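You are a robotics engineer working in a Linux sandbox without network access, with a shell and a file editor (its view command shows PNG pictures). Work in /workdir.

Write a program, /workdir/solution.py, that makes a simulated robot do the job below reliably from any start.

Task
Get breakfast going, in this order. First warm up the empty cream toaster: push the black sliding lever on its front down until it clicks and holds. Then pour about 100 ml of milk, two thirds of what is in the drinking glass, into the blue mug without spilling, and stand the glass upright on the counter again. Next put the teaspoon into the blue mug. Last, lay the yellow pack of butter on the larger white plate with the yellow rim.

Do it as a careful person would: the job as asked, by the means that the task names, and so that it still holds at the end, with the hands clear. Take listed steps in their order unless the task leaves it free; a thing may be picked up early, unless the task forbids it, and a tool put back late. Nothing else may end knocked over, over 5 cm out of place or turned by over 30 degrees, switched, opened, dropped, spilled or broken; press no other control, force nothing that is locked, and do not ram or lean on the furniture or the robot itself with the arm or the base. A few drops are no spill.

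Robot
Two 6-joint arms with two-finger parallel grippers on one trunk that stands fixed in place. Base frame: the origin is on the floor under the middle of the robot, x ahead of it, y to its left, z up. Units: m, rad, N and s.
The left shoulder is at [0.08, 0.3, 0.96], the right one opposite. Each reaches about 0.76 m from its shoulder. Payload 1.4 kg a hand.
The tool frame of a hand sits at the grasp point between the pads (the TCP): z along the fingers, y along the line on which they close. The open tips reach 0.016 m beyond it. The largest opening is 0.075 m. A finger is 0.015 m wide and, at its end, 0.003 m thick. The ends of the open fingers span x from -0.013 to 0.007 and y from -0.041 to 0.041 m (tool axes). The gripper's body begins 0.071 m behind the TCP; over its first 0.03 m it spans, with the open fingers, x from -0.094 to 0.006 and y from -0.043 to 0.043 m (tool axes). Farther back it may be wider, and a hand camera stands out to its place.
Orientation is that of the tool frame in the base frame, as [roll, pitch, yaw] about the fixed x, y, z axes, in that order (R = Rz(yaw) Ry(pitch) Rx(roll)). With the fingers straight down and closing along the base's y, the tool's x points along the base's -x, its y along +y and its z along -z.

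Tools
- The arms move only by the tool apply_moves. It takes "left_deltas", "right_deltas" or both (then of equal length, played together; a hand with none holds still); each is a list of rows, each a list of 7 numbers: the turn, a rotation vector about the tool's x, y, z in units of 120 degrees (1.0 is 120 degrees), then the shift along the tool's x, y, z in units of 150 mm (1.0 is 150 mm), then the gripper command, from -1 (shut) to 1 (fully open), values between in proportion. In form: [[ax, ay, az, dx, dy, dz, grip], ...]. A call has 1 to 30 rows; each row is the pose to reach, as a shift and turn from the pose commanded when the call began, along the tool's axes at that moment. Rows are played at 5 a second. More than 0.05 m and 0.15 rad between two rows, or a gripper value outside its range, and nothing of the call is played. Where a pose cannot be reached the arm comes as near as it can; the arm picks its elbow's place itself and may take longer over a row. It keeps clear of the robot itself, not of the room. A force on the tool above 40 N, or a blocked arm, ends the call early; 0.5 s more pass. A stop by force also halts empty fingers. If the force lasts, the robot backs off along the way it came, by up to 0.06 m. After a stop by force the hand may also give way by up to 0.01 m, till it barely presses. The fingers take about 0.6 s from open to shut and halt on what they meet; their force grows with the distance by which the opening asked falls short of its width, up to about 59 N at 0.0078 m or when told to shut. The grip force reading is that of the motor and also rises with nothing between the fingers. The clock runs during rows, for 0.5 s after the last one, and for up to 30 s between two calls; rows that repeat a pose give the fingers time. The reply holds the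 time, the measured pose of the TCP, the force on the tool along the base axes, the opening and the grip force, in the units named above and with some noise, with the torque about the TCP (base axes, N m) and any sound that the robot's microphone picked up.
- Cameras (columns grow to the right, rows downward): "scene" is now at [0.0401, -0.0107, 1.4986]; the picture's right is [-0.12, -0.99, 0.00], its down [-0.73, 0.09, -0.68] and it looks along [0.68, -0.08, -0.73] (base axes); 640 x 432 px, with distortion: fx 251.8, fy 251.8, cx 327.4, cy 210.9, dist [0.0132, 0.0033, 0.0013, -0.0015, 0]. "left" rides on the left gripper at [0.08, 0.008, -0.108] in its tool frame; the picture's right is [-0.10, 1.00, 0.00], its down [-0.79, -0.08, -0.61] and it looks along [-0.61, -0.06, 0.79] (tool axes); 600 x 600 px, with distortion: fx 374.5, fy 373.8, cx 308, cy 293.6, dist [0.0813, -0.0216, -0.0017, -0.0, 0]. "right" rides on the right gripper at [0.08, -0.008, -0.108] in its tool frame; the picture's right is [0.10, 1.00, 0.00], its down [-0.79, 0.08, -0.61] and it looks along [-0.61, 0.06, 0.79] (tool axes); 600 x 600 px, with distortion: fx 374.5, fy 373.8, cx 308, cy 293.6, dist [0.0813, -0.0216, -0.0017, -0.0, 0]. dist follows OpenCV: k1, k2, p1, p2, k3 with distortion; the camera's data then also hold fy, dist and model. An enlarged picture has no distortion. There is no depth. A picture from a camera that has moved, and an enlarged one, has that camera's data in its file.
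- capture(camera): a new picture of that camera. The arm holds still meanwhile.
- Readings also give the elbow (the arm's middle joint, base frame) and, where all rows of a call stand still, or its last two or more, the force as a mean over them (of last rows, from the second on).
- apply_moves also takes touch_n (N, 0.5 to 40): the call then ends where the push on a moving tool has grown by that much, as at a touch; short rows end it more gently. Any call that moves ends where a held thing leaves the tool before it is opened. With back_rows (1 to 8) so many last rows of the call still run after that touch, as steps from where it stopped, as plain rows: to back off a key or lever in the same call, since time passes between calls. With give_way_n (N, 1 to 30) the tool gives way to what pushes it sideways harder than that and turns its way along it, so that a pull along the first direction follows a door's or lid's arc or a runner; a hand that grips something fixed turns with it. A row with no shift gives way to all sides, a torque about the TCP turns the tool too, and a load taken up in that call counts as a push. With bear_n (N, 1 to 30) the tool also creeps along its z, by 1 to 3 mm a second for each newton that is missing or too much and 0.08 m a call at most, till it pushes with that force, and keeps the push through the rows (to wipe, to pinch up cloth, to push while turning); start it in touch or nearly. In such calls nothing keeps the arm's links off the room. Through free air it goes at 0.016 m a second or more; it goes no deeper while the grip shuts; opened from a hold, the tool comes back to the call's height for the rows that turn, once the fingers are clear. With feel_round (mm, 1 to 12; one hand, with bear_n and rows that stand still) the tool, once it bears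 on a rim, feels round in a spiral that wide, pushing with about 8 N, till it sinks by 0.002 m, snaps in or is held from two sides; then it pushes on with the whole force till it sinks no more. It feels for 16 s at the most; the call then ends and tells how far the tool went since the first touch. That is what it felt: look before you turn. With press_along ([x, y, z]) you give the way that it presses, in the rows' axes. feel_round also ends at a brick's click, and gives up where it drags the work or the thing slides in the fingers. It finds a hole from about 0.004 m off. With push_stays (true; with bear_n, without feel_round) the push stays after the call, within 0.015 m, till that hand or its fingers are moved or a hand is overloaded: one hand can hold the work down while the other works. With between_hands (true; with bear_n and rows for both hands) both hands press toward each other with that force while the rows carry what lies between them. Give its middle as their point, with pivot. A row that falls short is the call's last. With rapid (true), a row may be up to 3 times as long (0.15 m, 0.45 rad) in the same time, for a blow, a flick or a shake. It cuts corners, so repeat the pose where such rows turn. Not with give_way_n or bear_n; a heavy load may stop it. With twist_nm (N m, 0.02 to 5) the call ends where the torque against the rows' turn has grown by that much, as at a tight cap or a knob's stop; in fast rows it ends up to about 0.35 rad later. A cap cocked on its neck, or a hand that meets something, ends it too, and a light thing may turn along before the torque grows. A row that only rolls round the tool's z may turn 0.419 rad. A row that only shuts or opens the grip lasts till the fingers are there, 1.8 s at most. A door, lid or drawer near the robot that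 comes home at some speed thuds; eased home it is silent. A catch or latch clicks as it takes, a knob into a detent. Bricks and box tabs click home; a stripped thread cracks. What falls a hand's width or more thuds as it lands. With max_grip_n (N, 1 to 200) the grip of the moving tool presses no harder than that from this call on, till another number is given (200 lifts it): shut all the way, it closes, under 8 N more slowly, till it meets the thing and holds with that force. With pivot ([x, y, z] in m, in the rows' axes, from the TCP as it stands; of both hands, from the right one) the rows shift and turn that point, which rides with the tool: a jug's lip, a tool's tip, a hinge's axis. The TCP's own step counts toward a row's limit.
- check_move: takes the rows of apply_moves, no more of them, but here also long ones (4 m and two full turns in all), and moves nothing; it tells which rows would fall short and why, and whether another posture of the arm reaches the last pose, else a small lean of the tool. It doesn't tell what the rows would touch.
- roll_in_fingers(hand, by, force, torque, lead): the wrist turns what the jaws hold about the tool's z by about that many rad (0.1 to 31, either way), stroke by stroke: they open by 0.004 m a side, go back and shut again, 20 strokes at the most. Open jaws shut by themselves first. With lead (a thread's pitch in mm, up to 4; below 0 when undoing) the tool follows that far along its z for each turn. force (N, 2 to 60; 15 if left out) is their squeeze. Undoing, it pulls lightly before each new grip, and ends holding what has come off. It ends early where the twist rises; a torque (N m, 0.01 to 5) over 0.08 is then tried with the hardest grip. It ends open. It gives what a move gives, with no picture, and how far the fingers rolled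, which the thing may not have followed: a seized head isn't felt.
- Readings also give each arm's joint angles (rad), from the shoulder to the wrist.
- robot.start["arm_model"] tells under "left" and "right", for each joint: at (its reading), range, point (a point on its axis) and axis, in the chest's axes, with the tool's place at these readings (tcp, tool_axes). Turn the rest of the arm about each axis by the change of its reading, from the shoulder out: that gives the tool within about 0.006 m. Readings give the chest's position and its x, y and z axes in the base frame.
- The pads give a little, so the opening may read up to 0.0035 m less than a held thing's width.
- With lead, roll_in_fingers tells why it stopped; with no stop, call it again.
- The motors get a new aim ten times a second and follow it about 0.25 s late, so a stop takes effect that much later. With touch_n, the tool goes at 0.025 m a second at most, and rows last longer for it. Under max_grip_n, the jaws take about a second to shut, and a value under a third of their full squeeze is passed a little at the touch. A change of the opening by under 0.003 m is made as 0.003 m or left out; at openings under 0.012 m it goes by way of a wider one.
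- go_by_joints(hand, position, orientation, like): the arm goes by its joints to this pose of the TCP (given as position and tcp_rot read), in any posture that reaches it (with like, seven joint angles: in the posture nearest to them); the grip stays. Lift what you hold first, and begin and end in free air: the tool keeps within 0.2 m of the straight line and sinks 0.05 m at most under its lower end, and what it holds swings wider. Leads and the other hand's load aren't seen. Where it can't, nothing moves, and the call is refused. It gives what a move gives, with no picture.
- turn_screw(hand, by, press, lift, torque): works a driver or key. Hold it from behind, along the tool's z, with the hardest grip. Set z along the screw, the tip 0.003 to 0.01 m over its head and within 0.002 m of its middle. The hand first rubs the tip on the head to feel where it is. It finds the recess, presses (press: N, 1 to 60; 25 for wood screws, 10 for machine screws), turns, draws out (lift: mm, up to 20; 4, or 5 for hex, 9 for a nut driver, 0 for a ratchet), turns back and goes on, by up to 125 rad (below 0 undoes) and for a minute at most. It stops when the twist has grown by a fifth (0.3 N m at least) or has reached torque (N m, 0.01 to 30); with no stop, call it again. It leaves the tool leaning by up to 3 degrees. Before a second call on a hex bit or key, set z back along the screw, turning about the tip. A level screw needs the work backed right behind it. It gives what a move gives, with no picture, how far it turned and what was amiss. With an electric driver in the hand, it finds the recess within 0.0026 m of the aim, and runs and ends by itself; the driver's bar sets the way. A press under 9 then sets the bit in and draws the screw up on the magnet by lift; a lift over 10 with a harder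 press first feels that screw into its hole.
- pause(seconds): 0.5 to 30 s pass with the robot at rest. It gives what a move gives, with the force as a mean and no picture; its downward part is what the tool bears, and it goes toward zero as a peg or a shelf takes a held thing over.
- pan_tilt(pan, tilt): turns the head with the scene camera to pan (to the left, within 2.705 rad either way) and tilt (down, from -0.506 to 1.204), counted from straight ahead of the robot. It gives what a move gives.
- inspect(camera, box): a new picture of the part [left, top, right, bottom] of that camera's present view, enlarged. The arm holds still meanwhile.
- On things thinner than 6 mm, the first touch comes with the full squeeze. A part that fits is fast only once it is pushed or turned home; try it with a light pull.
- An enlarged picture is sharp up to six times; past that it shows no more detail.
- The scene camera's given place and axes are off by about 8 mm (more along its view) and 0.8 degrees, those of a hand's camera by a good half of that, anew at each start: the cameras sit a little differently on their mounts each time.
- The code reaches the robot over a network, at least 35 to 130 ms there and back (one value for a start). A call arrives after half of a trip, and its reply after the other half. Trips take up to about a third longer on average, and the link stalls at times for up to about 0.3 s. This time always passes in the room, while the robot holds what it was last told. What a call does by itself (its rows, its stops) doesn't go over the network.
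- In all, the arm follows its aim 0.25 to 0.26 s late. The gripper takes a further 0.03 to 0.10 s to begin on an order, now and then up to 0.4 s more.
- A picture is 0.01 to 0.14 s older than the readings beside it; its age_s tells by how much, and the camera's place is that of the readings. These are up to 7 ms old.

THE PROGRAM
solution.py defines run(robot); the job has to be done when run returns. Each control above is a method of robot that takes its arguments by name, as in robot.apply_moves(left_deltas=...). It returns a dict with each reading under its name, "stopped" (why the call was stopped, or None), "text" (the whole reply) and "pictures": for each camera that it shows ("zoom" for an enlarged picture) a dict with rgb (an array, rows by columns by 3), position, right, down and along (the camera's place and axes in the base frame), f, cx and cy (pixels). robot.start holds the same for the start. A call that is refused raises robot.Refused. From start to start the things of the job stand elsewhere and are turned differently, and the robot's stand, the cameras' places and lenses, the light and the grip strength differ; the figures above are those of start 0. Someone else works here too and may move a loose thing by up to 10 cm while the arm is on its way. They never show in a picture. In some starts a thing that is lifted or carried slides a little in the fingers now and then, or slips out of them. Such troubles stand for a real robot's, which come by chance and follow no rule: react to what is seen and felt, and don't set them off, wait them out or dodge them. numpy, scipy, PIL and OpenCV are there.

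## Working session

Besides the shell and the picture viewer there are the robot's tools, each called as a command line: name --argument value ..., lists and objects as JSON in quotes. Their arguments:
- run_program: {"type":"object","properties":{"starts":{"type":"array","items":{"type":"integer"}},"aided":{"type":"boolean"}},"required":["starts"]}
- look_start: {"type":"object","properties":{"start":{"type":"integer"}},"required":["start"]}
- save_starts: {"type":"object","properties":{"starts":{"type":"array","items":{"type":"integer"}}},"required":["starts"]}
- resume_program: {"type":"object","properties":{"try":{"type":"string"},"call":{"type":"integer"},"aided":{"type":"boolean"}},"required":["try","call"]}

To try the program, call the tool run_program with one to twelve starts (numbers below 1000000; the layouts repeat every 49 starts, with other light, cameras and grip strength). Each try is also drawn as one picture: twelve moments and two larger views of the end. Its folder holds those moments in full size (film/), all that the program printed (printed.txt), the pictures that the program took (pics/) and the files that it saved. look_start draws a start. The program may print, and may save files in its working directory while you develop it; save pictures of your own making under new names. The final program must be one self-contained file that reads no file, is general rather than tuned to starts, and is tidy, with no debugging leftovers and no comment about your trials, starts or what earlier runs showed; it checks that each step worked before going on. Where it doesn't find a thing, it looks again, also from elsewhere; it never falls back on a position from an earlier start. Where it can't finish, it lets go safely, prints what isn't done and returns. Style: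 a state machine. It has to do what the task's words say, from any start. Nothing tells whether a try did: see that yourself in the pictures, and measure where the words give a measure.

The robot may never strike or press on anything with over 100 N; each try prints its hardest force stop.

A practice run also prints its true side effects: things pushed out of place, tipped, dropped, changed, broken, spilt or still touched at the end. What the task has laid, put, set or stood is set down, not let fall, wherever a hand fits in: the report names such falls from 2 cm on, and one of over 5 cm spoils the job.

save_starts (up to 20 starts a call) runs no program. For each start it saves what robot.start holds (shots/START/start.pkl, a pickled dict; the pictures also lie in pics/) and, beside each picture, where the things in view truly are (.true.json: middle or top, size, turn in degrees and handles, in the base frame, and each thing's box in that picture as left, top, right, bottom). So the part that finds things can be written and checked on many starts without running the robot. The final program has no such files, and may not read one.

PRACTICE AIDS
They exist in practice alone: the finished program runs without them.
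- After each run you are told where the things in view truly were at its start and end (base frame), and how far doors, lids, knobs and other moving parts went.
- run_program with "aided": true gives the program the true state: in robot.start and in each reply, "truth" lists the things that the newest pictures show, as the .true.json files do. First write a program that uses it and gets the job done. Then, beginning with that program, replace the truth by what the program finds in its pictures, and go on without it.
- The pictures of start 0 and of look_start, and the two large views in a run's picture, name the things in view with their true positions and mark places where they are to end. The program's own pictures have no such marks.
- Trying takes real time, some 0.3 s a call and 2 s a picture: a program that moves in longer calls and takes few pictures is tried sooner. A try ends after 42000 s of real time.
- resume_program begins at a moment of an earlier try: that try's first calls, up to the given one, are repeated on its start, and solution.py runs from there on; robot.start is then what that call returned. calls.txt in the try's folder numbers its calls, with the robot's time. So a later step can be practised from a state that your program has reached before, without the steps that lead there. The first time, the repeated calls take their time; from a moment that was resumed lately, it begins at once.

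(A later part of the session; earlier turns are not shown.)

View /tmp/b.png

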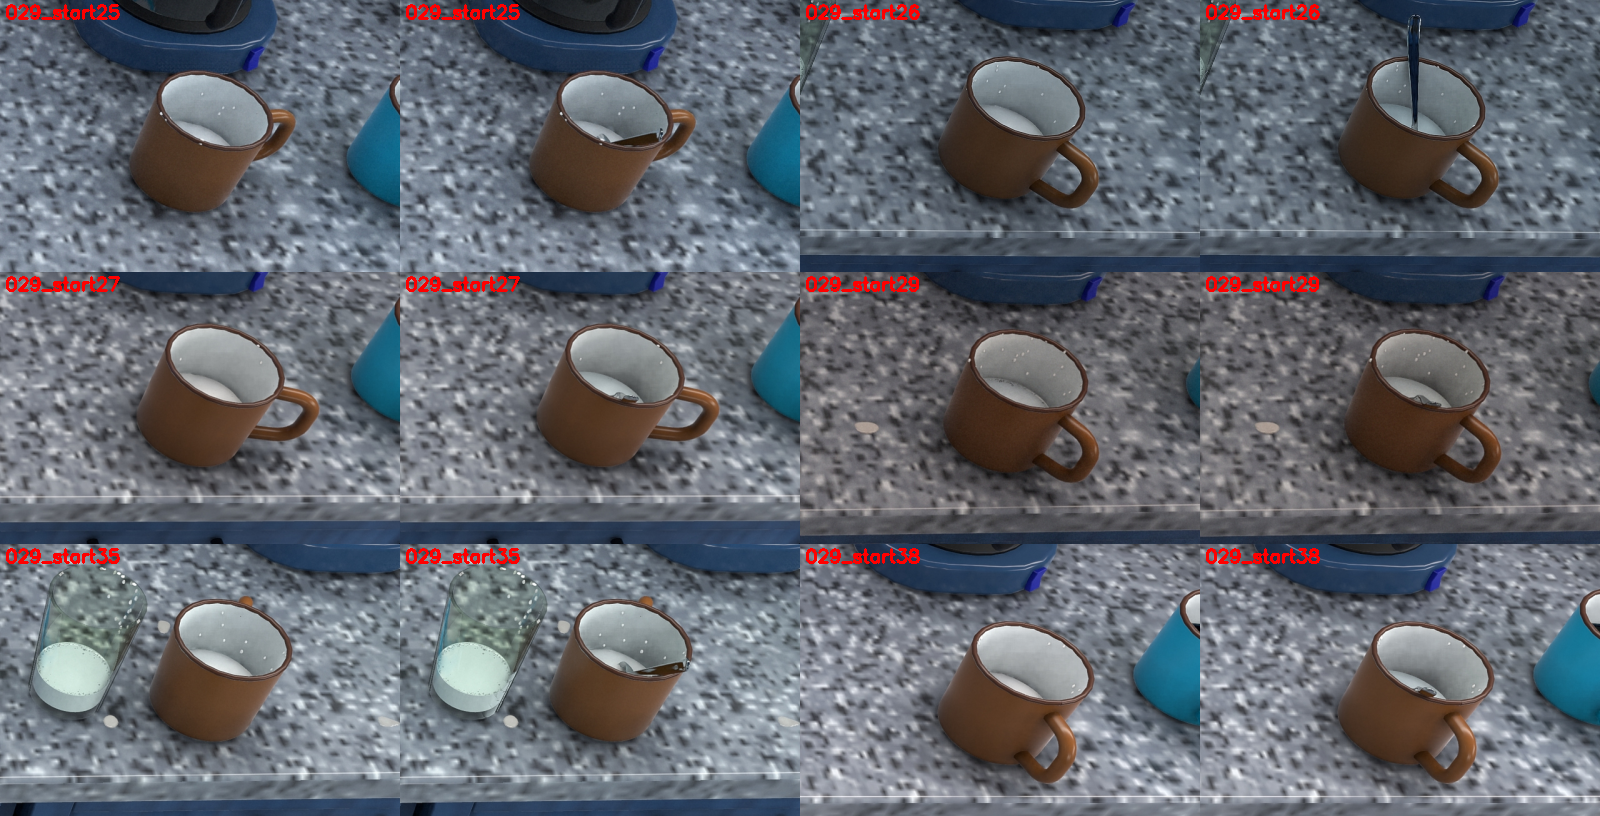

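View /tmp/a.png

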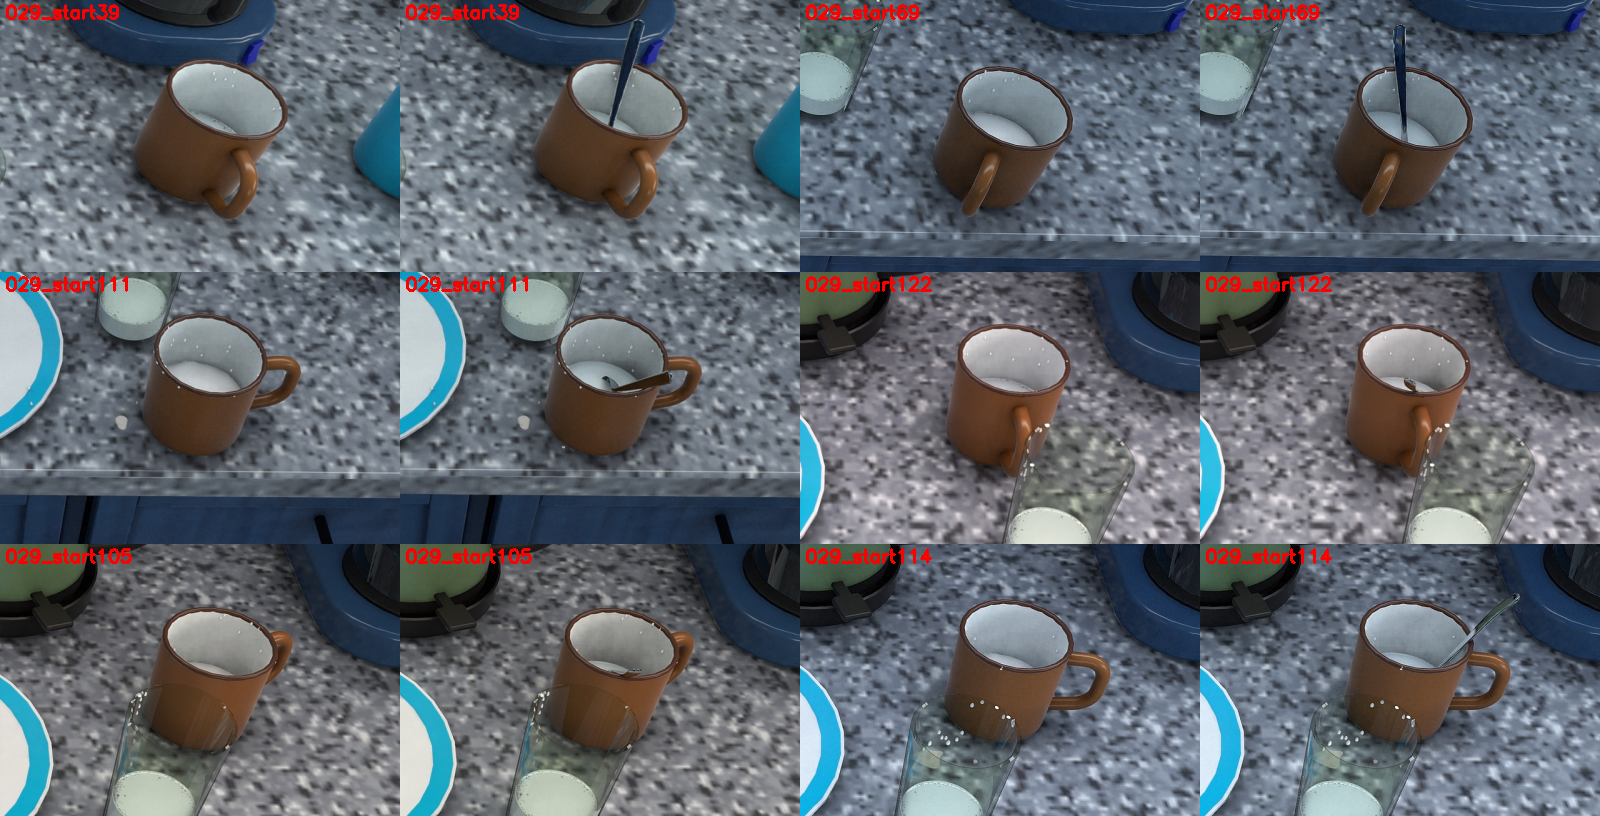

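```bash
cd /workdir; cat src/00_base.py src/10_view.py src/20_plate.py
```

```text
"""Breakfast: start the toaster, pour milk into the blue mug, put the teaspoon into it and lay the butter on the plate.

The head's camera maps the counter and finds the things by their known shapes. The hands' cameras locate
themselves on that map, since the joints are soft. `Job`, at the end of the file, is the state machine.
"""
import copy
import time

import cv2
import numpy as np
from scipy import ndimage, optimize
from scipy.spatial import distance
from scipy.spatial.transform import Rotation

# ---------------------------------------------------------------- sizes of the things (m)
COUNTER = 0.89
PLATE_RADIUS, PLATE_FLOOR = 0.125, 0.007
RING_RADIUS, RING_HEIGHT = 0.1145, 0.0137
MUG_RADIUS, MUG_HEIGHT, MUG_FLOOR = 0.041, 0.080, 0.005
GLASS_HEIGHT, GLASS_RADIUS = 0.110, 0.034
GLASS_FLOOR, BORE, BORE_TAPER = 0.008, 0.0281, 0.044  # the inside: its floor's height, its radius there, its widening
BUTTER, CORE = np.array([0.100, 0.062, 0.040]), np.array([0.0, 0.0, 0.02])
SPOON_HANDLE = np.array([[-0.069, 0.0020, 0.0032], [-0.060, 0.0012, 0.0042], [-0.040, 0.0024, 0.0037],  # along, height, half width
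                         [-0.015, 0.0076, 0.0025], [0.010, 0.0116, 0.0020], [0.023, 0.0117, 0.0020]])
SPOON_BOWL = np.array([0.0468, 0.0097, 0.0137, 0.0218])  # along, height, half width, half length
SPOON_TIP, NECK = np.array([0.0686, 0.0, 0.0097]), np.array([0.0, 0.0, 0.01])
TOASTER = np.array([0.27, 0.17, 0.19])
LEVER_TRAVEL, LEVER_TOP, LEVER_OUT = 0.076, 0.160, 0.022
OPEN, PINCH = 0.075, 0.024
BITE = 0.021  # how far down the butter's sides both fingertips should reach
NEAR = 0.05  # the last stretch to a grasp, and the first away from it, runs along the fingers
FINGER = np.array([[0.016, 0.005, -0.009, 0.003], [0.0, 0.007, -0.020, 0.005], [-0.013, 0.007, -0.029, 0.008],  # z, both x, thickness
                   [-0.035, 0.008, -0.043, 0.018], [-0.055, 0.009, -0.060, 0.028], [-0.067, 0.009, -0.090, 0.030]])
RAIL = np.array([[x, y, z] for x in (0.01, -0.094) for y in (-0.07, 0.07) for z in (-0.062, -0.105)])
TIP = np.array([0.004, 0.0, 0.016])  # the corner of the fingers' ends that is nearest to the camera
CAMERA = np.array([0.09, 0.0, -0.122])
UP = np.array([0.0, 0.0, 1.0])


class Trouble(Exception):
    """A step did not work."""


# ---------------------------------------------------------------- geometry
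def unit(v):
    v = np.asarray(v, float)
    return v / np.linalg.norm(v, axis=-1, keepdims=True)


def turn(vector):
    return Rotation.from_rotvec(np.asarray(vector, float)).as_matrix()


def turn_vector(R):
    return Rotation.from_matrix(R).as_rotvec()


def pose(position=(0, 0, 0), R=np.eye(3)):
    position, R = np.asarray(position, float), np.asarray(R)
    T = np.zeros(np.broadcast_shapes(position.shape[:-1], R.shape[:-2]) + (4, 4))
    T[..., :3, :3], T[..., :3, 3], T[..., 3, 3] = R, position, 1
    return T


def carry(T, points):
    """Points given in frame T, in the frame that T is given in."""
    return np.asarray(points, float) @ np.swapaxes(T[..., :3, :3], -1, -2) + (T[..., None, :3, 3] if T.ndim > 2 else T[:3, 3])


def nudged(T, step):
    """T shifted by step[:3] and turned about its origin by step[3:], both in base axes."""
    return pose(T[:3, 3] + step[:3], turn(step[3:]) @ T[:3, :3])


def shifted(T, shift):
    return pose(shift) @ T


def backed(T, distance):
    """The hand's poses drawn back along their fingers."""
    return T @ pose((0, 0, -distance))


def inverse(T):
    return np.linalg.inv(T)


def between(first, second):
    """The step that nudges the first pose into the second."""
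    return np.concatenate([second[:3, 3] - first[:3, 3], turn_vector(second[:3, :3] @ first[:3, :3].T)])


def moved(first, second):
    """How far a thing's ends have gone between two of its frames."""
    step = between(first, second)
    return np.linalg.norm(step[:3]) + 0.06 * np.linalg.norm(step[3:])


def combinations(*choices):
    """Each choice as a flat array, over all their combinations."""
    return [grid.ravel() for grid in np.meshgrid(*choices, indexing="ij")]


def degrees(first, last, step):
    return np.radians(np.arange(first, last + step / 2, step))


def heading(angle):
    return np.stack([np.cos(angle), np.sin(angle), np.zeros_like(angle)], -1)


def bearing(v):
    return np.arctan2(v[..., 1], v[..., 0])


def wrap(angle):
    return (angle + np.pi) % (2 * np.pi) - np.pi


def on_counter(xy, height=0.0):
    return np.array([xy[0], xy[1], COUNTER + height])


def lying(x, height=0.0):
    """A level frame from its place and bearing."""
    return pose(on_counter(x, height), turn(UP * x[2]))


def simplex(cost, x, steps):
    corners = np.asarray(x, float) + np.vstack([np.zeros(len(x)), np.diag(steps)])
    return optimize.minimize(cost, x, method="Nelder-Mead", options=dict(initial_simplex=corners, xatol=1e-4, fatol=1e-3))


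def circle(radius, height=0.0, count=72):
    return radius * heading(np.arange(count) * 2 * np.pi / count) + height * UP


def tool_axes(azimuth, dip, roll=0.0):
    """Fingers point toward azimuth and dip below the level; without roll the camera is on the lower side."""
    azimuth, dip, roll = np.broadcast_arrays(*(np.asarray(a, float) for a in (azimuth, dip, roll)))
    z = heading(azimuth) * np.cos(dip)[..., None] - UP * np.sin(dip)[..., None]
    y = heading(azimuth + np.pi / 2)
    x = np.cross(y, z)
    c, s = np.cos(roll)[..., None], np.sin(roll)[..., None]
    return np.stack([c * x + s * y, c * y - s * x, z], -1)



# ---------------------------------------------------------------- pictures
class View:
    """A picture without distortion, and the pose of its camera."""

    def __init__(self, picture):
        self.K = np.array([[picture["f"], 0, picture["cx"]], [0, picture.get("fy", picture["f"]), picture["cy"]], [0, 0, 1.0]])
        self.rgb = np.ascontiguousarray(picture["rgb"][..., :3])
        self.free = np.ones(self.rgb.shape[:2], bool)
        if "dist" in picture:
            size = self.rgb.shape[1::-1]
            maps = cv2.initUndistortRectifyMap(self.K, np.array(picture["dist"], float), None, self.K, size, cv2.CV_32FC1)
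            self.rgb = cv2.remap(self.rgb, *maps, cv2.INTER_CUBIC, borderMode=cv2.BORDER_REPLICATE)
            self.free = cv2.remap(self.free.astype(np.uint8), *maps, cv2.INTER_NEAREST) > 0
        axes = np.column_stack([picture[k] for k in ("right", "down", "along")])
        self.T = pose(picture["position"], Rotation.from_matrix(axes).as_matrix())
        self.grey = cv2.cvtColor(self.rgb, cv2.COLOR_RGB2GRAY).astype(np.float32)

    @property
    def eye(self):
        return self.T[:3, 3]

    def project(self, points, T=None):
        T = self.T if T is None else T
        local = (np.asarray(points, float) - T[:3, 3]) @ T[:3, :3]
        return (local @ self.K.T)[..., :2] / np.maximum(local[..., 2:], 1e-4)

    def rays(self, pixels):
        pixels = np.asarray(pixels, float)
        flat = (pixels - self.K[:2, 2]) / np.diag(self.K)[:2]
        return unit(np.concatenate([flat, np.ones_like(flat[..., :1])], -1) @ self.T[:3, :3].T)

    def drop(self, pixels, height=0.0):
        """Where the pixels' rays meet the level plane at this height over the counter."""
        rays = self.rays(pixels)
        return self.eye + rays * (COUNTER + height - self.eye[2]) / np.minimum(rays[..., 2:], -1e-3)

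    def pixel_size(self, point):
        return (np.asarray(point) - self.eye) @ self.T[:3, 2] / self.K[0, 0]

    def shows(self, pixels):
        return sample(self.free.astype(np.float32), pixels) > 0.99

    def silhouette(self, points, grow=0):
        """The pixels that a convex solid covers."""
        points = points[(points - self.eye) @ self.T[:3, 2] > 0.005]
        mask = np.zeros(self.free.shape, np.uint8)
        if len(points) > 2:
            cv2.fillConvexPoly(mask, cv2.convexHull(np.int32(self.project(points).clip(-2e4, 2e4))), 1)
        return cv2.dilate(mask, np.ones((2 * grow + 1,) * 2)) > 0

    def hide(self, parts, grow):
        for part in parts:
            self.free &= ~self.silhouette(part, grow)

    def tint(self, name):
        """How yellow or blue each pixel is, whatever the brightness."""
        r, g, b = np.moveaxis(cv2.GaussianBlur(self.rgb.astype(np.float32), (0, 0), 0.8), -1, 0)
        lead = np.minimum(r, 1.3 * g) - b - 1.5 * np.maximum(r - 1.45 * g, 0) if name == "yellow" else b - r
        return lead / (np.maximum(np.maximum(r, g), b) + 12)


def sample(image, pixels):
    """The image's values at these (column, row) places; 0 outside."""
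    pixels = np.asarray(pixels, np.float32)
    flat = np.clip(pixels.reshape(-1, 2), -1e4, 1e4)
    flat = np.concatenate([flat, np.zeros((-len(flat) % 1024, 2), np.float32)]).reshape(-1, 1024, 2)
    values = cv2.remap(image, flat, None, cv2.INTER_LINEAR).reshape((-1,) + image.shape[2:])
    return values[:pixels.size // 2].reshape(pixels.shape[:-1] + image.shape[2:])


def blur(image, sigma):
    return cv2.GaussianBlur(image, (0, 0), sigma)


def blobs(mask, least):
    """The mask's connected parts of at least so many pixels, largest first."""
    _, labels, stats, _ = cv2.connectedComponentsWithStats(mask.astype(np.uint8))
    order = 1 + np.argsort(-stats[1:, cv2.CC_STAT_AREA])
    return [labels == k for k in order[:12] if stats[k, cv2.CC_STAT_AREA] >= least]


def pixels_of(mask):
    return np.argwhere(mask)[:, ::-1].astype(float)


class Grid:
    """A raster over a rectangle of the counter: rows along x, columns along y."""

    def __init__(self, low, high, cell):
        self.low, self.cell = np.array(low, float), cell
        self.shape = tuple(np.round((np.array(high) - low) / cell).astype(int))

    def place(self, cells, height=0.0):
        xy = self.low + np.asarray(cells, float) * self.cell
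        return np.concatenate([xy, np.full(xy.shape[:-1] + (1,), COUNTER + height)], -1)

    def points(self, height=0.0):
        return self.place(np.moveaxis(np.indices(self.shape), 0, -1), height)

    def draw(self, view, image, height=0.0):
        """The image of a view as seen from above, and where that is valid."""
        pixels = view.project(self.points(height))
        return sample(image, pixels), view.shows(pixels)


# ---------------------------------------------------------------- the counter's pattern as a map
def speckle(grey, valid):
    weight = valid.astype(np.float32)
    mean = lambda image, sigma: blur(image * weight, sigma) / (blur(weight, sigma) + 1e-4)
    detail = mean(grey, 0.8) - mean(grey, 5)
    return weight * detail / np.sqrt(mean(detail ** 2, 8) + 9)


class CounterMap:
    """The stone's pattern as the head sees it; a hand's camera finds its true pose against it."""

    PATCH = 16

    def __init__(self, views):
        self.grid = Grid((0.34, -0.80), (0.95, 0.65), 0.001)
        grey, best = np.zeros(self.grid.shape, np.float32), np.zeros(self.grid.shape)
        for view in views:
            layer, valid = self.grid.draw(view, view.grey)
            rank = ndimage.distance_transform_edt(valid)
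            grey[rank > best] = layer[rank > best]
            best = np.maximum(best, rank)
        self.pattern = speckle(grey, best > 0)
        grain = np.sqrt(np.abs(cv2.cornerMinEigenVal(blur(grey, 1.2), 9)))
        stone = np.uint8(blur(np.float32(grain > 0.3 * np.percentile(grain[best > 0], 80)), 5) > 0.62)
        for operation in (cv2.MORPH_OPEN, cv2.MORPH_CLOSE):
            stone = cv2.morphologyEx(stone, operation, cv2.getStructuringElement(cv2.MORPH_ELLIPSE, (21, 21)))
        self.stone = np.float32(np.any(blobs(stone, 4000), axis=0)) * (best > 0)
        self.stony = cv2.blur(self.stone, (2 * self.PATCH,) * 2) > 0.85
        self.inland = ndimage.distance_transform_edt(np.maximum.accumulate(self.stone, axis=0)) * self.grid.cell  # distance from the edge
        self.eye = views[0].eye

    def under(self, layer, points):
        return sample(np.float32(layer), (points[..., 1::-1] - self.grid.low[::-1]) / self.grid.cell)

    def bare(self, points):
        """Whether the head saw plain stone at these points."""
        return self.under(self.stone, points) > 0.5

    def matches(self, view, reach, least):
        """Points of the map and the pixels that show them."""
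        low = np.maximum(view.eye[:2] - 0.45, self.grid.low)
        corner = np.round((low - self.grid.low) / self.grid.cell).astype(int)
        end = np.minimum(corner + 900, self.grid.shape)
        part = Grid(self.grid.place(corner)[:2], self.grid.place(end)[:2], self.grid.cell)
        height = view.eye[2] - COUNTER
        layer, valid = part.draw(view, blur(view.grey, max(0.5, 0.12 / max(height, 0.05))))
        valid &= np.linalg.norm(part.points() - view.eye, axis=-1) < 5 * height
        seen, n = speckle(layer, valid), self.PATCH
        whole = cv2.erode(valid.astype(np.uint8), np.ones((2 * n + 1,) * 2), borderValue=0)
        whole &= self.stony[corner[0]:end[0], corner[1]:end[1]]
        stride = int(np.clip(np.sqrt(whole.sum() / 200), 6, 30))
        padded = np.pad(self.pattern, reach + n)
        found = []
        for i, j in np.argwhere(whole[::stride, ::stride]) * stride:
            patch = seen[i - n:i + n + 1, j - n:j + n + 1]
            a, b = corner + (i, j)
            window = padded[a:a + 2 * (reach + n) + 1, b:b + 2 * (reach + n) + 1]
            score = cv2.matchTemplate(window, patch, cv2.TM_CCOEFF_NORMED)
            _, top, _, (v, u) = cv2.minMaxLoc(score)
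            if top < least or patch.std() < 0.6 or min(u, v) < 1 or max(u, v) > 2 * reach - 1:
                continue
            fine = [0.5 * (p - q) / min(p + q - 2 * top, -1e-6) for p, q in ((score[u - 1, v], score[u + 1, v]), (score[u, v - 1], score[u, v + 1]))]
            found.append([i, j, i + u - reach + fine[0], j + v - reach + fine[1]])
        found = np.array(found).reshape(-1, 4)
        return part.place(found[:, 2:]), view.project(part.place(found[:, :2]))

    def locate(self, view, hand, mount, spread):
        """The step from a hand's supposed pose to its true one, and what is left of that pose's covariance `spread`.

        None if its camera's view doesn't show the pattern."""
        whiten = np.linalg.cholesky(np.linalg.inv(spread)).T

        def misses(step, points, pixels):
            view.T = nudged(hand, step) @ mount
            far = np.linalg.norm(points - view.eye, axis=1)[:, None]
            return (view.project(points) - pixels) / view.K[0, 0] * far / (0.0002 + 0.0006 * far)

        def misfit(step, points, pixels):
            return np.concatenate([misses(step, points, pixels).ravel() * np.sqrt(min(1, 15 / len(points))), whiten @ step])

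        def settle(step, reaches):
            for reach in reaches:
                view.T = nudged(hand, step) @ mount
                points, pixels = self.matches(view, reach, np.interp(reach, (4, 14), (0.5, 0.42)))
                if len(points) < 8:
                    return None
                seen = view.drop(pixels)[:, :2] * 1000
                good = cv2.estimateAffine2D(seen, points[:, :2] * 1000, ransacReprojThreshold=1.2 + reach / 12)[1].ravel() > 0
                if good.sum() < 7:
                    return None
                best = optimize.least_squares(misfit, step, args=(points[good], pixels[good]), x_scale=0.01, method="lm")
                step = best.x
            good = np.linalg.norm(misses(step, points, pixels), axis=1) < 3
            if good.sum() < max(15, 0.6 * len(good)) or np.linalg.norm(step[:3]) > 0.08 or np.linalg.norm(step[3:]) > 0.2:
                return None
            return (step, np.linalg.inv(best.jac.T @ best.jac)) if np.linalg.eigvalsh(np.cov(points[good, :2].T))[1] > 0.015 ** 2 else None

        found = settle(np.zeros(6), (14, 8, 4))
        for axis, lean in ((0, 0), (0, 0.06), (0, -0.06), (2, 0.06), (2, -0.06)):
            found = found or settle(np.concatenate([np.zeros(3), lean * (hand @ mount)[:3, axis]]), (50, 20, 8, 4))
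        return found


# ---------------------------------------------------------------- finding things
def ring_points(view, centre):
    """Pixels along the middle of the plate's yellow ring."""
    tint, radii = view.tint("yellow"), RING_RADIUS + np.linspace(-0.022, 0.022, 45)
    pixels = view.project(np.stack([circle(r, RING_HEIGHT, 96) for r in radii], 1) + on_counter(centre))
    weight = (sample(tint, pixels) - 0.3).clip(0, 0.15) / 0.15
    width = weight.sum(1)
    good = view.shows(pixels).all(1) & (width > 8) & (width < 26) & (weight[:, [0, -1]].sum(1) == 0)
    return (pixels * weight[..., None]).sum(1)[good] / width[good, None]


def find_plate(view):
    """The middle of the plate with the yellow rim."""
    grid = Grid((0.25, -0.9), (1.0, 0.8), 0.004)
    yellow = (grid.draw(view, view.tint("yellow"), RING_HEIGHT)[0] > 0.35).astype(np.float32)
    radius = np.hypot(*(np.indices((71, 71)) - 35)) * grid.cell
    ring, inside = np.abs(radius - RING_RADIUS) < 0.005, radius < RING_RADIUS - 0.018
    score = cv2.filter2D(yellow, -1, ring / ring.sum() - inside / inside.sum(), borderType=cv2.BORDER_CONSTANT)
    if score.max() < 0.4:
        return None
    centre = grid.place(np.unravel_index(score.argmax(), score.shape))[:2]
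    points = view.drop(ring_points(view, centre), RING_HEIGHT)[:, :2]
    if len(points) < 25:
        return None
    misfit = lambda c: np.linalg.norm(points - c, axis=1) - RING_RADIUS
    return on_counter(optimize.least_squares(misfit, centre, loss="soft_l1", f_scale=0.001).x)


def seat_head(view, plate):
    """The step that corrects the head camera's tilt and height, so that the plate's ring is round and true to size."""
    first, pixels = view.T, ring_points(view, plate)

    def misfit(x):
        view.T = nudged(first, np.array([0, 0, *x[2:], 0]))
        miss = np.linalg.norm(view.drop(pixels, RING_HEIGHT)[:, :2] - x[:2], axis=1) - RING_RADIUS
        return np.concatenate([miss / 0.0006, x[2:] / [0.008, 0.012, 0.012]])

    x = optimize.least_squares(misfit, [*plate[:2], 0, 0, 0], loss="soft_l1", x_scale=0.01).x
    view.T = first
    return np.array([0, 0, *x[2:], 0])
```

```bash
cd /workdir; cat src/40_room.py; sed -n 1,29p src/60_plans.py; sed -n 59,300p src/60_plans.py
```

```text
# ---------------------------------------------------------------- what is in the way: each solid is a function that gives distances to it
def beyond(*excess):
    return np.sqrt(sum(np.maximum(e, 0) ** 2 for e in excess)) + np.minimum(np.maximum.reduce(excess), 0)


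def block(T, low, high):
    middle, half = (np.array(high) + low) / 2, (np.array(high) - low) / 2
    return lambda p: beyond(*np.moveaxis(np.abs((p - T[:3, 3]) @ T[:3, :3] - middle) - half, -1, 0))


def turned(foot, profile):
    """A round solid on the counter, from the distance to its profile."""
    return lambda p: profile(np.hypot(p[..., 0] - foot[0], p[..., 1] - foot[1]), p[..., 2] - COUNTER)


def union(*solids):
    return lambda p: np.minimum.reduce([solid(p) for solid in solids])


def plate_height(radius):
    return np.interp(radius, [0.08, PLATE_RADIUS], [PLATE_FLOOR, 0.018])


def ground(points, plate):
    """The height of the counter or the plate under these points."""
    radius = np.linalg.norm((points - plate)[..., :2], axis=-1)
    return plate_height(radius) * (radius < PLATE_RADIUS)


def plate_solid(frame):
    return turned(frame[:3, 3], lambda r, h: beyond(r - PLATE_RADIUS, h - plate_height(r)))


def glass_solid(frame):
    return turned(frame[:3, 3], lambda r, h: beyond(r - GLASS_RADIUS, h - GLASS_HEIGHT))


def mug_solid(frame, handles):
    foot = frame[:3, 3]
    cup = turned(foot, lambda r, h: np.minimum(beyond(np.abs(r - MUG_RADIUS + 0.002) - 0.002, h - MUG_HEIGHT), beyond(r - MUG_RADIUS, h - MUG_FLOOR)))
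    return union(cup, *[block(lying([*foot[:2], angle]), (MUG_RADIUS, -0.012, 0.015), (0.081, 0.012, 0.074)) for angle in handles])


def butter_solid(frame):
    return block(frame, BUTTER * (-0.5, -0.5, 0), BUTTER * (0.5, 0.5, 1))


def spoon_solid(frame):
    return block(frame, (-0.07, -0.014, 0), (0.07, 0.014, 0.014))


def toaster_solid(frame):
    body = block(frame, (-TOASTER[0] + 0.025, -TOASTER[1] / 2 + 0.025, 0), (-0.025, TOASTER[1] / 2 - 0.025, TOASTER[2] - 0.025))
    return union(lambda p: body(p) - 0.025, block(frame, (0, -0.04, 0.024), (0.013, 0.042, 0.05)))


def lever_solid(toaster, drop):
    return block(toaster, (0, -0.018, LEVER_TOP - drop - 0.012), (LEVER_OUT, 0.018, LEVER_TOP - drop))


class Room(dict):
    """The solids by name."""

    def without(self, *names):
        return Room({name: solid for name, solid in self.items() if name not in names})

    def distance(self, points):
        return union(*self.values())(points)

    def clutter(self, counter_map):
        """Whatever else stands on the counter: the columns that hide the stone from the head and are no known solid."""
        grid, eye = Grid((0.3, -0.85), (1.0, 0.6), 0.01), counter_map.eye
        levels, feet = np.arange(32)[:, None, None, None] * grid.cell, grid.points()
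        shadows = eye + (feet + levels * UP - eye) * (eye[2] - COUNTER) / (eye[2] - COUNTER - levels)
        stone = counter_map.bare(shadows)
        known = self.without("counter").distance(feet + (eye - feet) * levels[:20] / (eye[2] - COUNTER)).min(0) < 0.015
        on_top = np.maximum.accumulate(ndimage.binary_opening(stone[0], np.ones((1, 5))), axis=0)
        columns = np.minimum.accumulate(~stone, axis=0) & on_top & ~known
        columns = ndimage.binary_opening(columns, np.ones((3, 3, 3)))
        field = (ndimage.distance_transform_edt(~columns) - 1) * grid.cell if columns.any() else np.ones(columns.shape)
        return lambda p: ndimage.map_coordinates(field, np.moveaxis((p - on_counter(grid.low))[..., [2, 0, 1]], -1, 0) / grid.cell, order=1, cval=1.0)


def balls(points, radius):
    points = np.reshape(points, (-1, 3))
    return np.column_stack([points, np.full(len(points), radius)])


def carried(T, shape):
    return np.column_stack([carry(T, shape[:, :3]), shape[:, 3]])


def glass_balls():
    rings = [circle(GLASS_RADIUS, height, 12) for height in (0, GLASS_HEIGHT)]
    return np.vstack([balls(rings, 0), balls(np.outer([0.034, 0.055, 0.076], UP), GLASS_RADIUS)])


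def spoon_balls():
    along = np.linspace(-0.066, 0.02, 8)
    handle = np.column_stack([along, np.zeros(8), np.interp(along, SPOON_HANDLE[:, 0], SPOON_HANDLE[:, 1])])
    return np.vstack([balls(handle, 0.002), balls([[x, y, 0.008] for x in (0.038, 0.06) for y in (-0.005, 0.005)], 0.008)])


def butter_balls():
    return balls(np.column_stack(combinations(np.linspace(-0.5, 0.5, 5), np.linspace(-0.5, 0.5, 3), [0, 1])) * BUTTER, 0)


def finger_points(opening, side):
    depths = np.linspace(FINGER[0, 0], FINGER[-1, 0], 9)
    front, back, thickness = (np.interp(-depths, -FINGER[:, 0], FINGER[:, k]) for k in (1, 2, 3))
    return np.concatenate([np.column_stack([front + (back - front) * across, side * (opening / 2 + out * thickness), depths])
                           for across, out in ((0, 0), (0, 1), (0.5, 0), (0.5, 1), (1, 0), (1, 1))])


def hand_balls(opening):
    """The hand as balls in the tool frame. They grow with their distance from the tips, as the doubt about their place does."""
    body = np.column_stack(combinations(np.linspace(-0.079, -0.009, 4), np.linspace(-0.032, 0.032, 4), [-0.086]))
    hand = np.vstack([balls([finger_points(opening, side) for side in (-1, 1)], 0), balls(body, 0.016),
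                      balls([[-0.044, 0, z] for z in (-0.12, -0.15)], 0.033), balls([[x, 0, -0.115] for x in (0.01, 0.035, 0.06)], 0.008),
                      balls([CAMERA + (0, y, 0) for y in (-0.008, 0.008)], 0.016)])
    hand[:, 3] += 0.04 * np.maximum(np.hypot(hand[:, 0], hand[:, 2]) - 0.03, 0)
    return hand


def gap(T, shape, room):
    """How far a shape of balls, carried by each of the poses, stays from the room's solids."""
    return (room.distance(carry(T, shape[:, :3])) - shape[:, 3]).min(-1)


# ---------------------------------------------------------------- plans
def cheapest(cost, what):
    if not np.isfinite(cost).any():
        raise Trouble(f"there is no way to {what}")
    return int(np.argmin(cost))


def risk(arm, stages, room, opening, wanted, least, load=None):
    """For rows of poses: the cost of coming near the room or the end of the reach, without limit where they won't do."""
    slack = np.minimum.reduce([arm.slack(T) for T in stages])
    cost, able = np.full(len(slack), np.inf), np.flatnonzero(slack > 0.006)
    for T in stages:
        if len(able):
            clear = arm.gap(T[able], room, opening, load)
            cost[able] = np.maximum(np.where(np.isinf(cost[able]), 0, cost[able]), np.maximum(1 - clear / wanted, 0) ** 2)
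            cost[able[clear < least]] = np.inf
            able = able[clear >= least]
    return cost + 0.5 * np.clip(1 - slack / 0.025, 0, 1) ** 2


def last_stretch(grasp, opening, solid):
    """How far back from a grasp the fingers are clear of the thing even when they are somewhat off to one side."""
    stretches = np.linspace(NEAR, 0.09, 9)
    gaps = gap(np.array([backed(grasp, stretch) for stretch in stretches]), hand_balls(max(opening - 0.02, 0)), Room(thing=solid))
    return stretches[np.argmax(np.minimum(gaps, 0.007))]


def tipping(first, last):
    """The tilts for the rows of a pour: briskly at first, since a thin stream clings to the glass."""
    return np.interp(np.arange(1, 10), (0, 3, 8), (first, first + min(0.6 * (last - first), 0.33), last))


def pouring(mug, toward, spin, handle, tilt, brim):
    """The glass's frame, spun about its axis and tilted toward a bearing, with its lip over the mug from the tilt `brim` on.

    Its wall keeps clear of the mug's rim, and of a handle that stands out by so much."""
    late = max(tilt, np.clip(brim - 0.1, 0.5, 1.1))
    least = np.maximum((MUG_RADIUS + handle - 0.012 + 0.015 / np.cos(late)) / np.tan(late) - handle / 3, 0.028)
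    height = 0.06 + (least - 0.06) * tilt / late
    ahead = np.minimum(-0.012, (height + handle / 3) * np.tan(tilt) - MUG_RADIUS - handle - 0.015 / np.cos(tilt))
    R = turn(np.multiply.outer(toward, UP)) @ turn([0, tilt, 0])
    lip = mug + ahead[..., None] * heading(toward) + np.multiply.outer(MUG_HEIGHT + height, UP)
    return pose(lip - R @ (GLASS_RADIUS, 0, GLASS_HEIGHT), R @ turn(np.multiply.outer(spin, UP)))


def plan_pour(arm, grasp, start, mug, room, brim, last, least):
    """The manner of pouring and its cost, for a hand at `grasp` in the glass's frame that comes from `start`.

    The glass should have a short way to go, and stay over the counter."""
    toward, aside, handle = combinations(degrees(-180, 170, 10), np.concatenate([degrees(-90, -30, 5), degrees(30, 90, 5)]), [0, 0.037])
    spin = aside - bearing(grasp[:3, 2])
    glasses = [pouring(mug, toward, spin, handle, tilt, brim) for tilt in (last + 0.05, brim, brim / 2, 0)]
    stream = turned(mug, lambda r, h: beyond(r - 0.018, h - MUG_HEIGHT - 0.028))
    cost = risk(arm, [glass @ grasp for glass in glasses], Room(room, stream=stream), 2 * GLASS_RADIUS, 0.025, least)
    able = np.flatnonzero(np.isfinite(cost))
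    for glass in glasses if len(able) else []:
        cost[able] += np.where(gap(glass[able], glass_balls(), room) > least, 0, np.inf)
        cost[able] += np.maximum(1 - gap(glass[able], glass_balls(), room.without("mug", "counter")) / 0.03, 0) ** 2
    cost += 0.1 * np.abs(wrap(toward + aside - bearing(start[:3, 2]))) + 6 * np.linalg.norm((glasses[-1] @ grasp - start)[:, :3, 3], axis=1) ** 2
    cost += 3 * handle + 6 * np.maximum(GLASS_RADIUS - arm.map.under(arm.map.inland, glasses[-1][:, :3, 3]), 0)
    best = np.argmin(cost)
    return (toward[best], spin[best], handle[best]), cost[best]


def plan_glass_grasp(arm, foot, mug, room, brim, last):
    """The hand's pose round the glass, chosen so that it can also pour."""
    options, swings = [], degrees(-80, 80, 5)
    for height, dip in zip(*combinations([0.055, 0.067], degrees(22, 46, 6))):
        R = tool_axes(bearing(foot - arm.kinematics.base) + swings, dip)
        poses = pose(foot + height * UP - 0.002 * R[..., 2], R)
        stages = [poses, backed(poses, NEAR / 2), backed(poses, NEAR), shifted(poses, 0.03 * UP)]
        cost = risk(arm, stages, room, OPEN, 0.025, 0.004) + 0.2 * np.abs(swings)
        best = np.argmin(cost)
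        if np.isfinite(cost[best]):
            pour = plan_pour(arm, shifted(poses[best], -foot), poses[best], mug, room, brim, last, 0.005)[1]
            options.append((cost[best] + pour + 0.5 * dip + 15 * height, poses[best]))
    return options[cheapest(np.array([cost for cost, _ in options]), "take the glass and pour")][1]


def pinches(frame, pitches, leans, skews):
    """Tool axes that close across a lying thing's length: pitched along it, leaning across it and skewed to it."""
    pitch, lean, skew, flip = combinations(pitches, leans, skews, [0, np.pi])
    about = lambda axis, angle: turn(np.outer(angle, np.eye(3)[axis]))
    return frame[:3, :3] @ about(2, skew) @ about(0, lean) @ about(1, pitch) @ about(2, flip) @ tool_axes(0, np.pi / 2), pitch, lean, skew


def lowered(R, point, opening, height):
    """Poses with their pads round a point, pushed along the fingers till the height of the lowest fingertip is nil."""
    ends = np.vstack([finger_points(opening, side)[::9] for side in (-1, 1)])
    poses = pose(point - R @ (-0.002, 0, 0.008), R)
    for _ in range(2):
        poses[:, :3, 3] += R[..., 2] * (height(carry(poses, ends)).min(1) / np.maximum(-R[:, 2, 2], 0.1))[:, None]
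    return poses


def pinched(frame, middle):
    """The frame that a thing between open fingers takes when they shut on its sides, round a point of it."""
    across = frame[:3, 1] * np.sign(frame[1, 1])
    return pose(carry(frame, middle) * (1, 0, 1), turn(np.cross(across, (0, 1, 0))) @ frame[:3, :3]) @ pose(-middle)


def plan_spoon_grasp(arm, spoon, room, floor, most):
    """The hand's pose round the spoon's neck, leaning by so many degrees at most and best with the handle free, and its cost."""
    R, pitch, lean, skew = pinches(spoon, degrees(-55, 55, 5), degrees(-most, most, 5), degrees(-20, 20, 10))
    poses = lowered(R, carry(spoon, NECK), PINCH, lambda p: p[..., 2] - spoon[2, 3] - floor)
    bowl = np.arctan2(R[..., 0] @ spoon[:3, 0], R[..., 2] @ spoon[:3, 0])
    cost = 0.3 * pitch ** 2 + 10 * lean ** 2 + 3 * skew ** 2 + 3 * ((bowl > np.radians(-69)) & (bowl < np.radians(99)))
    room = Room(room, counter=lambda p: p[..., 2] - COUNTER + 0.015).without("spoon", *["plate"] * bool(spoon[2, 3] > COUNTER))
    cost += risk(arm, [poses, backed(poses, NEAR / 2), backed(poses, NEAR), shifted(poses, 0.03 * UP)], room, PINCH, 0.015, 0.002)
    best = np.argmin(cost)
    return poses[best], cost[best]


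def plan_spoon_lie(arm, left, plate, room):
    """The hand's pose that lays the spoon, on the counter or the plate, where the left hand can best take it again."""
    x, y, yaw = combinations(np.linspace(-0.12, 0.03, 6), np.linspace(0, 0.36, 10), degrees(-180, 160, 20))
    spots = plate + np.column_stack([x, y, 0 * x])
    frames = pose(spots + np.outer(ground(spots, plate), UP), turn(np.outer(yaw, UP)))
    points, poses = carry(frames, arm.load.shape[:, :3]), frames @ inverse(arm.load.frame)
    level = (np.ptp(ground(points, plate), axis=1) < 0.002) & (arm.map.under(arm.map.inland, points).min(1) > 0.015)
    lenient = Room(room, plate=lambda p: room["plate"](p) + 0.012, counter=lambda p: room["counter"](p) + 0.015)
    cost = risk(arm, [poses, shifted(poses, 0.03 * UP), backed(poses, NEAR)], lenient, PINCH, 0.02, 0.005)
    cost[~level | (gap(frames, arm.load.shape, room.without("counter", "plate")) < 0.008)] = np.inf
    home = left.kinematics.base - spots
    order = np.argsort(cost + 0.3 * np.abs(wrap(yaw - bearing(home))) + 10 * np.linalg.norm(home, axis=1))[:40]
    cost = np.array([cost[k] + plan_spoon_grasp(left, frames[k], room, 0.0015, 10)[1] for k in order])
    return poses[order[cheapest(cost, "lay the spoon down")]]


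def plan_dip(arm, spoon, mug, room):
    """For a spoon with this frame in the hand: the hand's poses over the mug and with the bowl at its floor, and their cost."""
    swings, dips, rolls = combinations(degrees(-60, 60, 15), degrees(15, 80, 5), degrees(-100, 100, 20))
    R = tool_axes(bearing(mug - arm.kinematics.base) + swings, dips, rolls)
    axis = R @ spoon[:3, 0]
    steep = np.arcsin(np.clip(-axis[:, 2], -1, 1))
    tips = mug + (MUG_FLOOR + 0.006) * UP + axis * (1, 1, 0) * 0.03 / np.maximum(-axis[:, 2:], 0.5)
    inside, over = (pose(tip - R @ carry(spoon, SPOON_TIP), R) for tip in (tips, mug + (MUG_HEIGHT + 0.02) * UP))
    cost = np.where(steep > 0.93, 2 * (steep - 1.08) ** 2 + 0.2 * np.abs(swings) + 0.2 * np.abs(rolls), np.inf)
    able = np.flatnonzero(steep > 0.93)
    cost[able] += risk(arm, [inside[able], over[able], backed(inside[able], NEAR)], room, 2 * PINCH, 0.02, 0.004)
    best = np.argmin(cost)
    return over[best], inside[best], cost[best]


def spoon_holds(along, angles):
    """Frames of the spoon in a hand that holds its faces at a place along it, the bowl so far turned from the fingers toward the camera."""
    middle = (along, 0, np.interp(along, SPOON_HANDLE[:, 0], SPOON_HANDLE[:, 1]))
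    lengthwise = [np.array([[0, side, 0], [0, 0, side], [1, 0, 0]]) for side in (1, -1)]
    return [pose((-0.005, 0, 0.003), turn([0, angle, 0]) @ R) @ pose(-np.array(middle)) for angle in angles for R in lengthwise]


def blindness(arm, poses):
    """The cost of poses from which the hand's camera sees too little of the stone to locate it."""
    rays = np.column_stack(combinations(np.linspace(-0.7, 0.7, 7), np.linspace(-0.7, -0.1, 5), [1.0]))
    cameras = poses @ arm.mount
    rays, heights = unit(rays) @ np.swapaxes(cameras[:, :3, :3], 1, 2), cameras[:, 2, 3] - COUNTER
    spots = cameras[:, None, :3, 3] - rays * heights[:, None, None] / np.minimum(rays[..., 2:], -0.01)
    stone = arm.map.under(arm.map.stony, spots) * (rays[..., 2] < -0.22)
    return np.maximum(1 - stone.mean(1) / 0.3, 0) + 15 * np.maximum(0.11 - heights, 0)


def plan_pass(giver, taker, holds, plate, room):
    """The giver's pose, and the spoon's frame in the taker's hand, for handing the spoon over low above the plate; or None."""
    swings, dips, rolls = combinations(degrees(-50, 70, 10), degrees(0, 70, 10), degrees(-110, 110, 10))
    R = tool_axes(bearing(plate - taker.kinematics.base) - np.sign(taker.kinematics.base[1]) * swings, dips, rolls)
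    own, options = giver.solid(giver.pose, 0), []
    for hold, price in holds:
        relative = giver.load.frame @ inverse(hold)
        apart = gap(giver.pose @ np.array([backed(relative, back) for back in (0, NEAR / 2, NEAR)]), hand_balls(2 * PINCH), Room(hand=own)).min()
        for back, side, height in zip(*combinations([0.02, 0.06, 0.1], [-0.04, 0, 0.04], [0.07, 0.1, 0.13])) if apart > 0.003 else []:
            takes = pose(plate + (-back, side, height) - R @ hold[:3, 3], R)
            gives = takes @ inverse(relative)
            able = np.flatnonzero((taker.slack(takes) > 0.015) & (giver.slack(gives) > 0.015))
            cost = price + 3 * (back + abs(side)) + 0.5 * (back > 0.08) + 4 * height + max(1 - apart / 0.012, 0) + 0.15 * np.abs(swings[able])
            options += [(value, gives[k], takes[k], hold) for value, k in zip(cost, able)]
    if not options:
        return None
    cost, gives, takes, holds = (np.array(column) for column in zip(*options))
    cost += blindness(giver, gives) + blindness(taker, takes)
    best, least = None, np.inf
    for batch in np.array_split(np.argsort(cost), len(cost) // 300 + 1):
        if cost[batch[0]] > least - 0.1:
            break
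        total = cost[batch] + risk(giver, [gives[batch], backed(gives[batch], NEAR)], room, PINCH, 0.025, 0.01, giver.load)
        total += risk(taker, [takes[batch], backed(takes[batch], NEAR)], room, 2 * PINCH, 0.025, 0.01)
        if total.min() < least:
            best, least = batch[total.argmin()], total.min()
    return None if best is None else (gives[best], holds[best])


def plan_laying(arm, load, plate, room):
    """The hand's pose that lays a load on the plate, and its cost."""
    yaw, short, tilt = combinations(degrees(-180, 170, 10), [0, 0.015, 0.03], degrees(0, 18, 6))
    away = heading(bearing(plate - arm.kinematics.base))
    frames = pose(plate - np.outer(short, away), turn(np.outer(tilt, np.cross(away, UP))) @ turn(np.outer(yaw, UP)))
    frames[:, 2, 3] -= gap(frames, load.shape, Room(plate=room["plate"]))
    poses = frames @ inverse(load.frame)
    lenient = Room(room, plate=lambda p: room["plate"](p) + 0.015, counter=lambda p: room["counter"](p) + 0.01)
    cost = risk(arm, [poses, shifted(poses, 0.025 * UP), backed(poses, NEAR)], lenient, OPEN, 0.02, 0.008) + 12 * short + 8 * tilt ** 2
    cost += 0.1 * np.abs(wrap(bearing(poses[:, :3, 2]) - bearing(away)))
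    best = np.argmin(cost)
    return poses[best], cost[best]


def plan_butter_grasp(arm, butter, plate, room, bite):
    """The hand's pose that has both fingertips so far down the butter's sides and can also lay it on the plate, and its cost."""
    R, pitch, lean, _ = pinches(butter, degrees(-55, 55, 5), degrees(-20, 20, 4), degrees(-12, 12, 6))
    poses = lowered(R, carry(butter, CORE), OPEN, lambda p: np.minimum(room["counter"](p), room["plate"](p)) - 0.006)
    tips = [carry(inverse(butter) @ poses, finger_points(OPEN, side)[::9])[..., 2].min(1) for side in (-1, 1)]
    corners = carry(inverse(poses) @ butter, np.column_stack(combinations(np.linspace(-0.05, 0.05, 21), [-0.031, 0.031], np.linspace(0, 0.04, 9))))
    near = (corners[..., 2] < 0.018) & (corners[..., 0] < 0.01) & (corners[..., 0] > 0.66 * corners[..., 2] - 0.023)
    low, high = np.where(near, corners[..., 1], 1).min(1), np.where(near, corners[..., 1], -1).max(1)
    poses[:, :3, 3] += R[..., 1] * ((low + high) / 2)[:, None]
    play, deep = (OPEN - high + low) / 2, BUTTER[2] - np.maximum(*tips) > bite
    cost = np.where(deep & (play > 0.002) & (play < 0.01), 0.3 * pitch ** 2 + 200 * (0.0065 - play) + 10 * lean ** 2, np.inf)
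    room = room.without("butter")
    lenient = Room(room, counter=lambda p: room["counter"](p) + 0.015).without("spoon")
    able = np.flatnonzero(np.isfinite(cost))
    cost[able] += risk(arm, [poses[able], backed(poses[able], NEAR), shifted(poses[able], 0.03 * UP)], lenient, OPEN, 0.018, 0.003)
    best = (None, np.inf)
    for k in np.argsort(cost)[:150]:
        if cost[k] < best[1]:
            total = cost[k] + plan_laying(arm, Load("butter", pinched(inverse(poses[k]) @ butter, CORE), butter), plate, room)[1]
            best = min(best, (poses[k], total), key=lambda option: option[1])
    return best


def plan_turn(arm, butter, plate, room, bite):
    """For butter that lies badly: the poses through which the shut hand pushes at one of its corners to turn it into a better lie."""
    middle, room, options = butter[:3, 3], room.without("butter"), []
    outward = heading(bearing(middle - arm.kinematics.base))
    swings, dips = combinations(degrees(-60, 60, 10), degrees(25, 55, 10))
    R, fingers = tool_axes(bearing(outward) + swings, dips), np.vstack([finger_points(0, side) for side in (-1, 1)])
    lenient = Room(room, counter=lambda p: room["counter"](p) + 0.01).without("spoon")
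    for x, y, end, angle in zip(*combinations([-1, 1], [-1, 1], [False, True], [0.4, 0.65])):
        spot, inward = ((0.05 * x, 0.017 * y, 0.014), -x * butter[:3, 0]) if end else ((0.035 * x, 0.031 * y, 0.014), -y * butter[:3, 1])
        spin = np.cross(carry(butter, spot) - middle, inward)[2] / 0.031 ** 2
        after = nudged(butter, np.concatenate([inward, spin * UP]) * angle / abs(spin))
        clear = min(gap(T, butter_balls(), room.without("counter", "spoon")) for T in straight(butter, after)[2:])
        if inward @ outward < -0.6 or clear < 0.003 or arm.map.under(arm.map.inland, after[:3, 3]) < 0.05:
            continue
        touch = pose(carry(butter, spot) - R @ TIP, R)
        points = carry(touch, fingers)
        ahead = np.where(points[..., 2] < middle[2] + BUTTER[2], (points - carry(butter, spot)) @ inward, 0).max(1)
        touch = shifted(touch, -np.outer(ahead, inward))
        stages = [shifted(touch, -0.007 * inward), touch, shifted(touch, carry(after, spot) - carry(butter, spot))]
        cost = risk(arm, [backed(stages[0], NEAR), *stages, backed(stages[2], NEAR)], lenient, 0, 0.02, 0.004) + 60 * ahead + 0.2 * np.abs(swings)
        if np.isfinite(cost).any():
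            lie = min(plan_butter_grasp(arm, after, plate, room, bite)[1], 4) + 2 * abs(after[:3, 1] @ outward)
            options.append((cost.min() + lie + max(1 - clear / 0.012, 0), [T[cost.argmin()] for T in stages]))
    return options[cheapest(np.array([cost for cost, _ in options]), "take the butter")][1]


def plan_rest(arm, room):
    """The hand's pose that sets its load down where it came from, or as near to that as there is room."""
    load = arm.load
    x, y, yaw = combinations(np.linspace(0, 0.08, 5), np.linspace(-0.08, 0.08, 9), degrees(-40, 40, 20))
    frames = pose(load.home[:3, 3] + np.column_stack([x, y, 0 * x]), turn(np.outer(yaw, UP)) @ load.home[:3, :3])
    poses, away = frames @ inverse(load.frame), np.hypot(x, y)
    room = room.without("counter", *["plate"] * bool(load.home[2, 3] > COUNTER + 0.002))
    cost = risk(arm, [poses, backed(poses, NEAR)], room, arm.entered, 0.012, 0.0) + 20 * away + np.abs(yaw)
    cost[(gap(frames, load.shape, room) < 0) | ((away > 0) & ~arm.map.bare(frames[:, :3, 3]))] = np.inf
    return poses[cheapest(cost, f"set the {load.name} down")]
```

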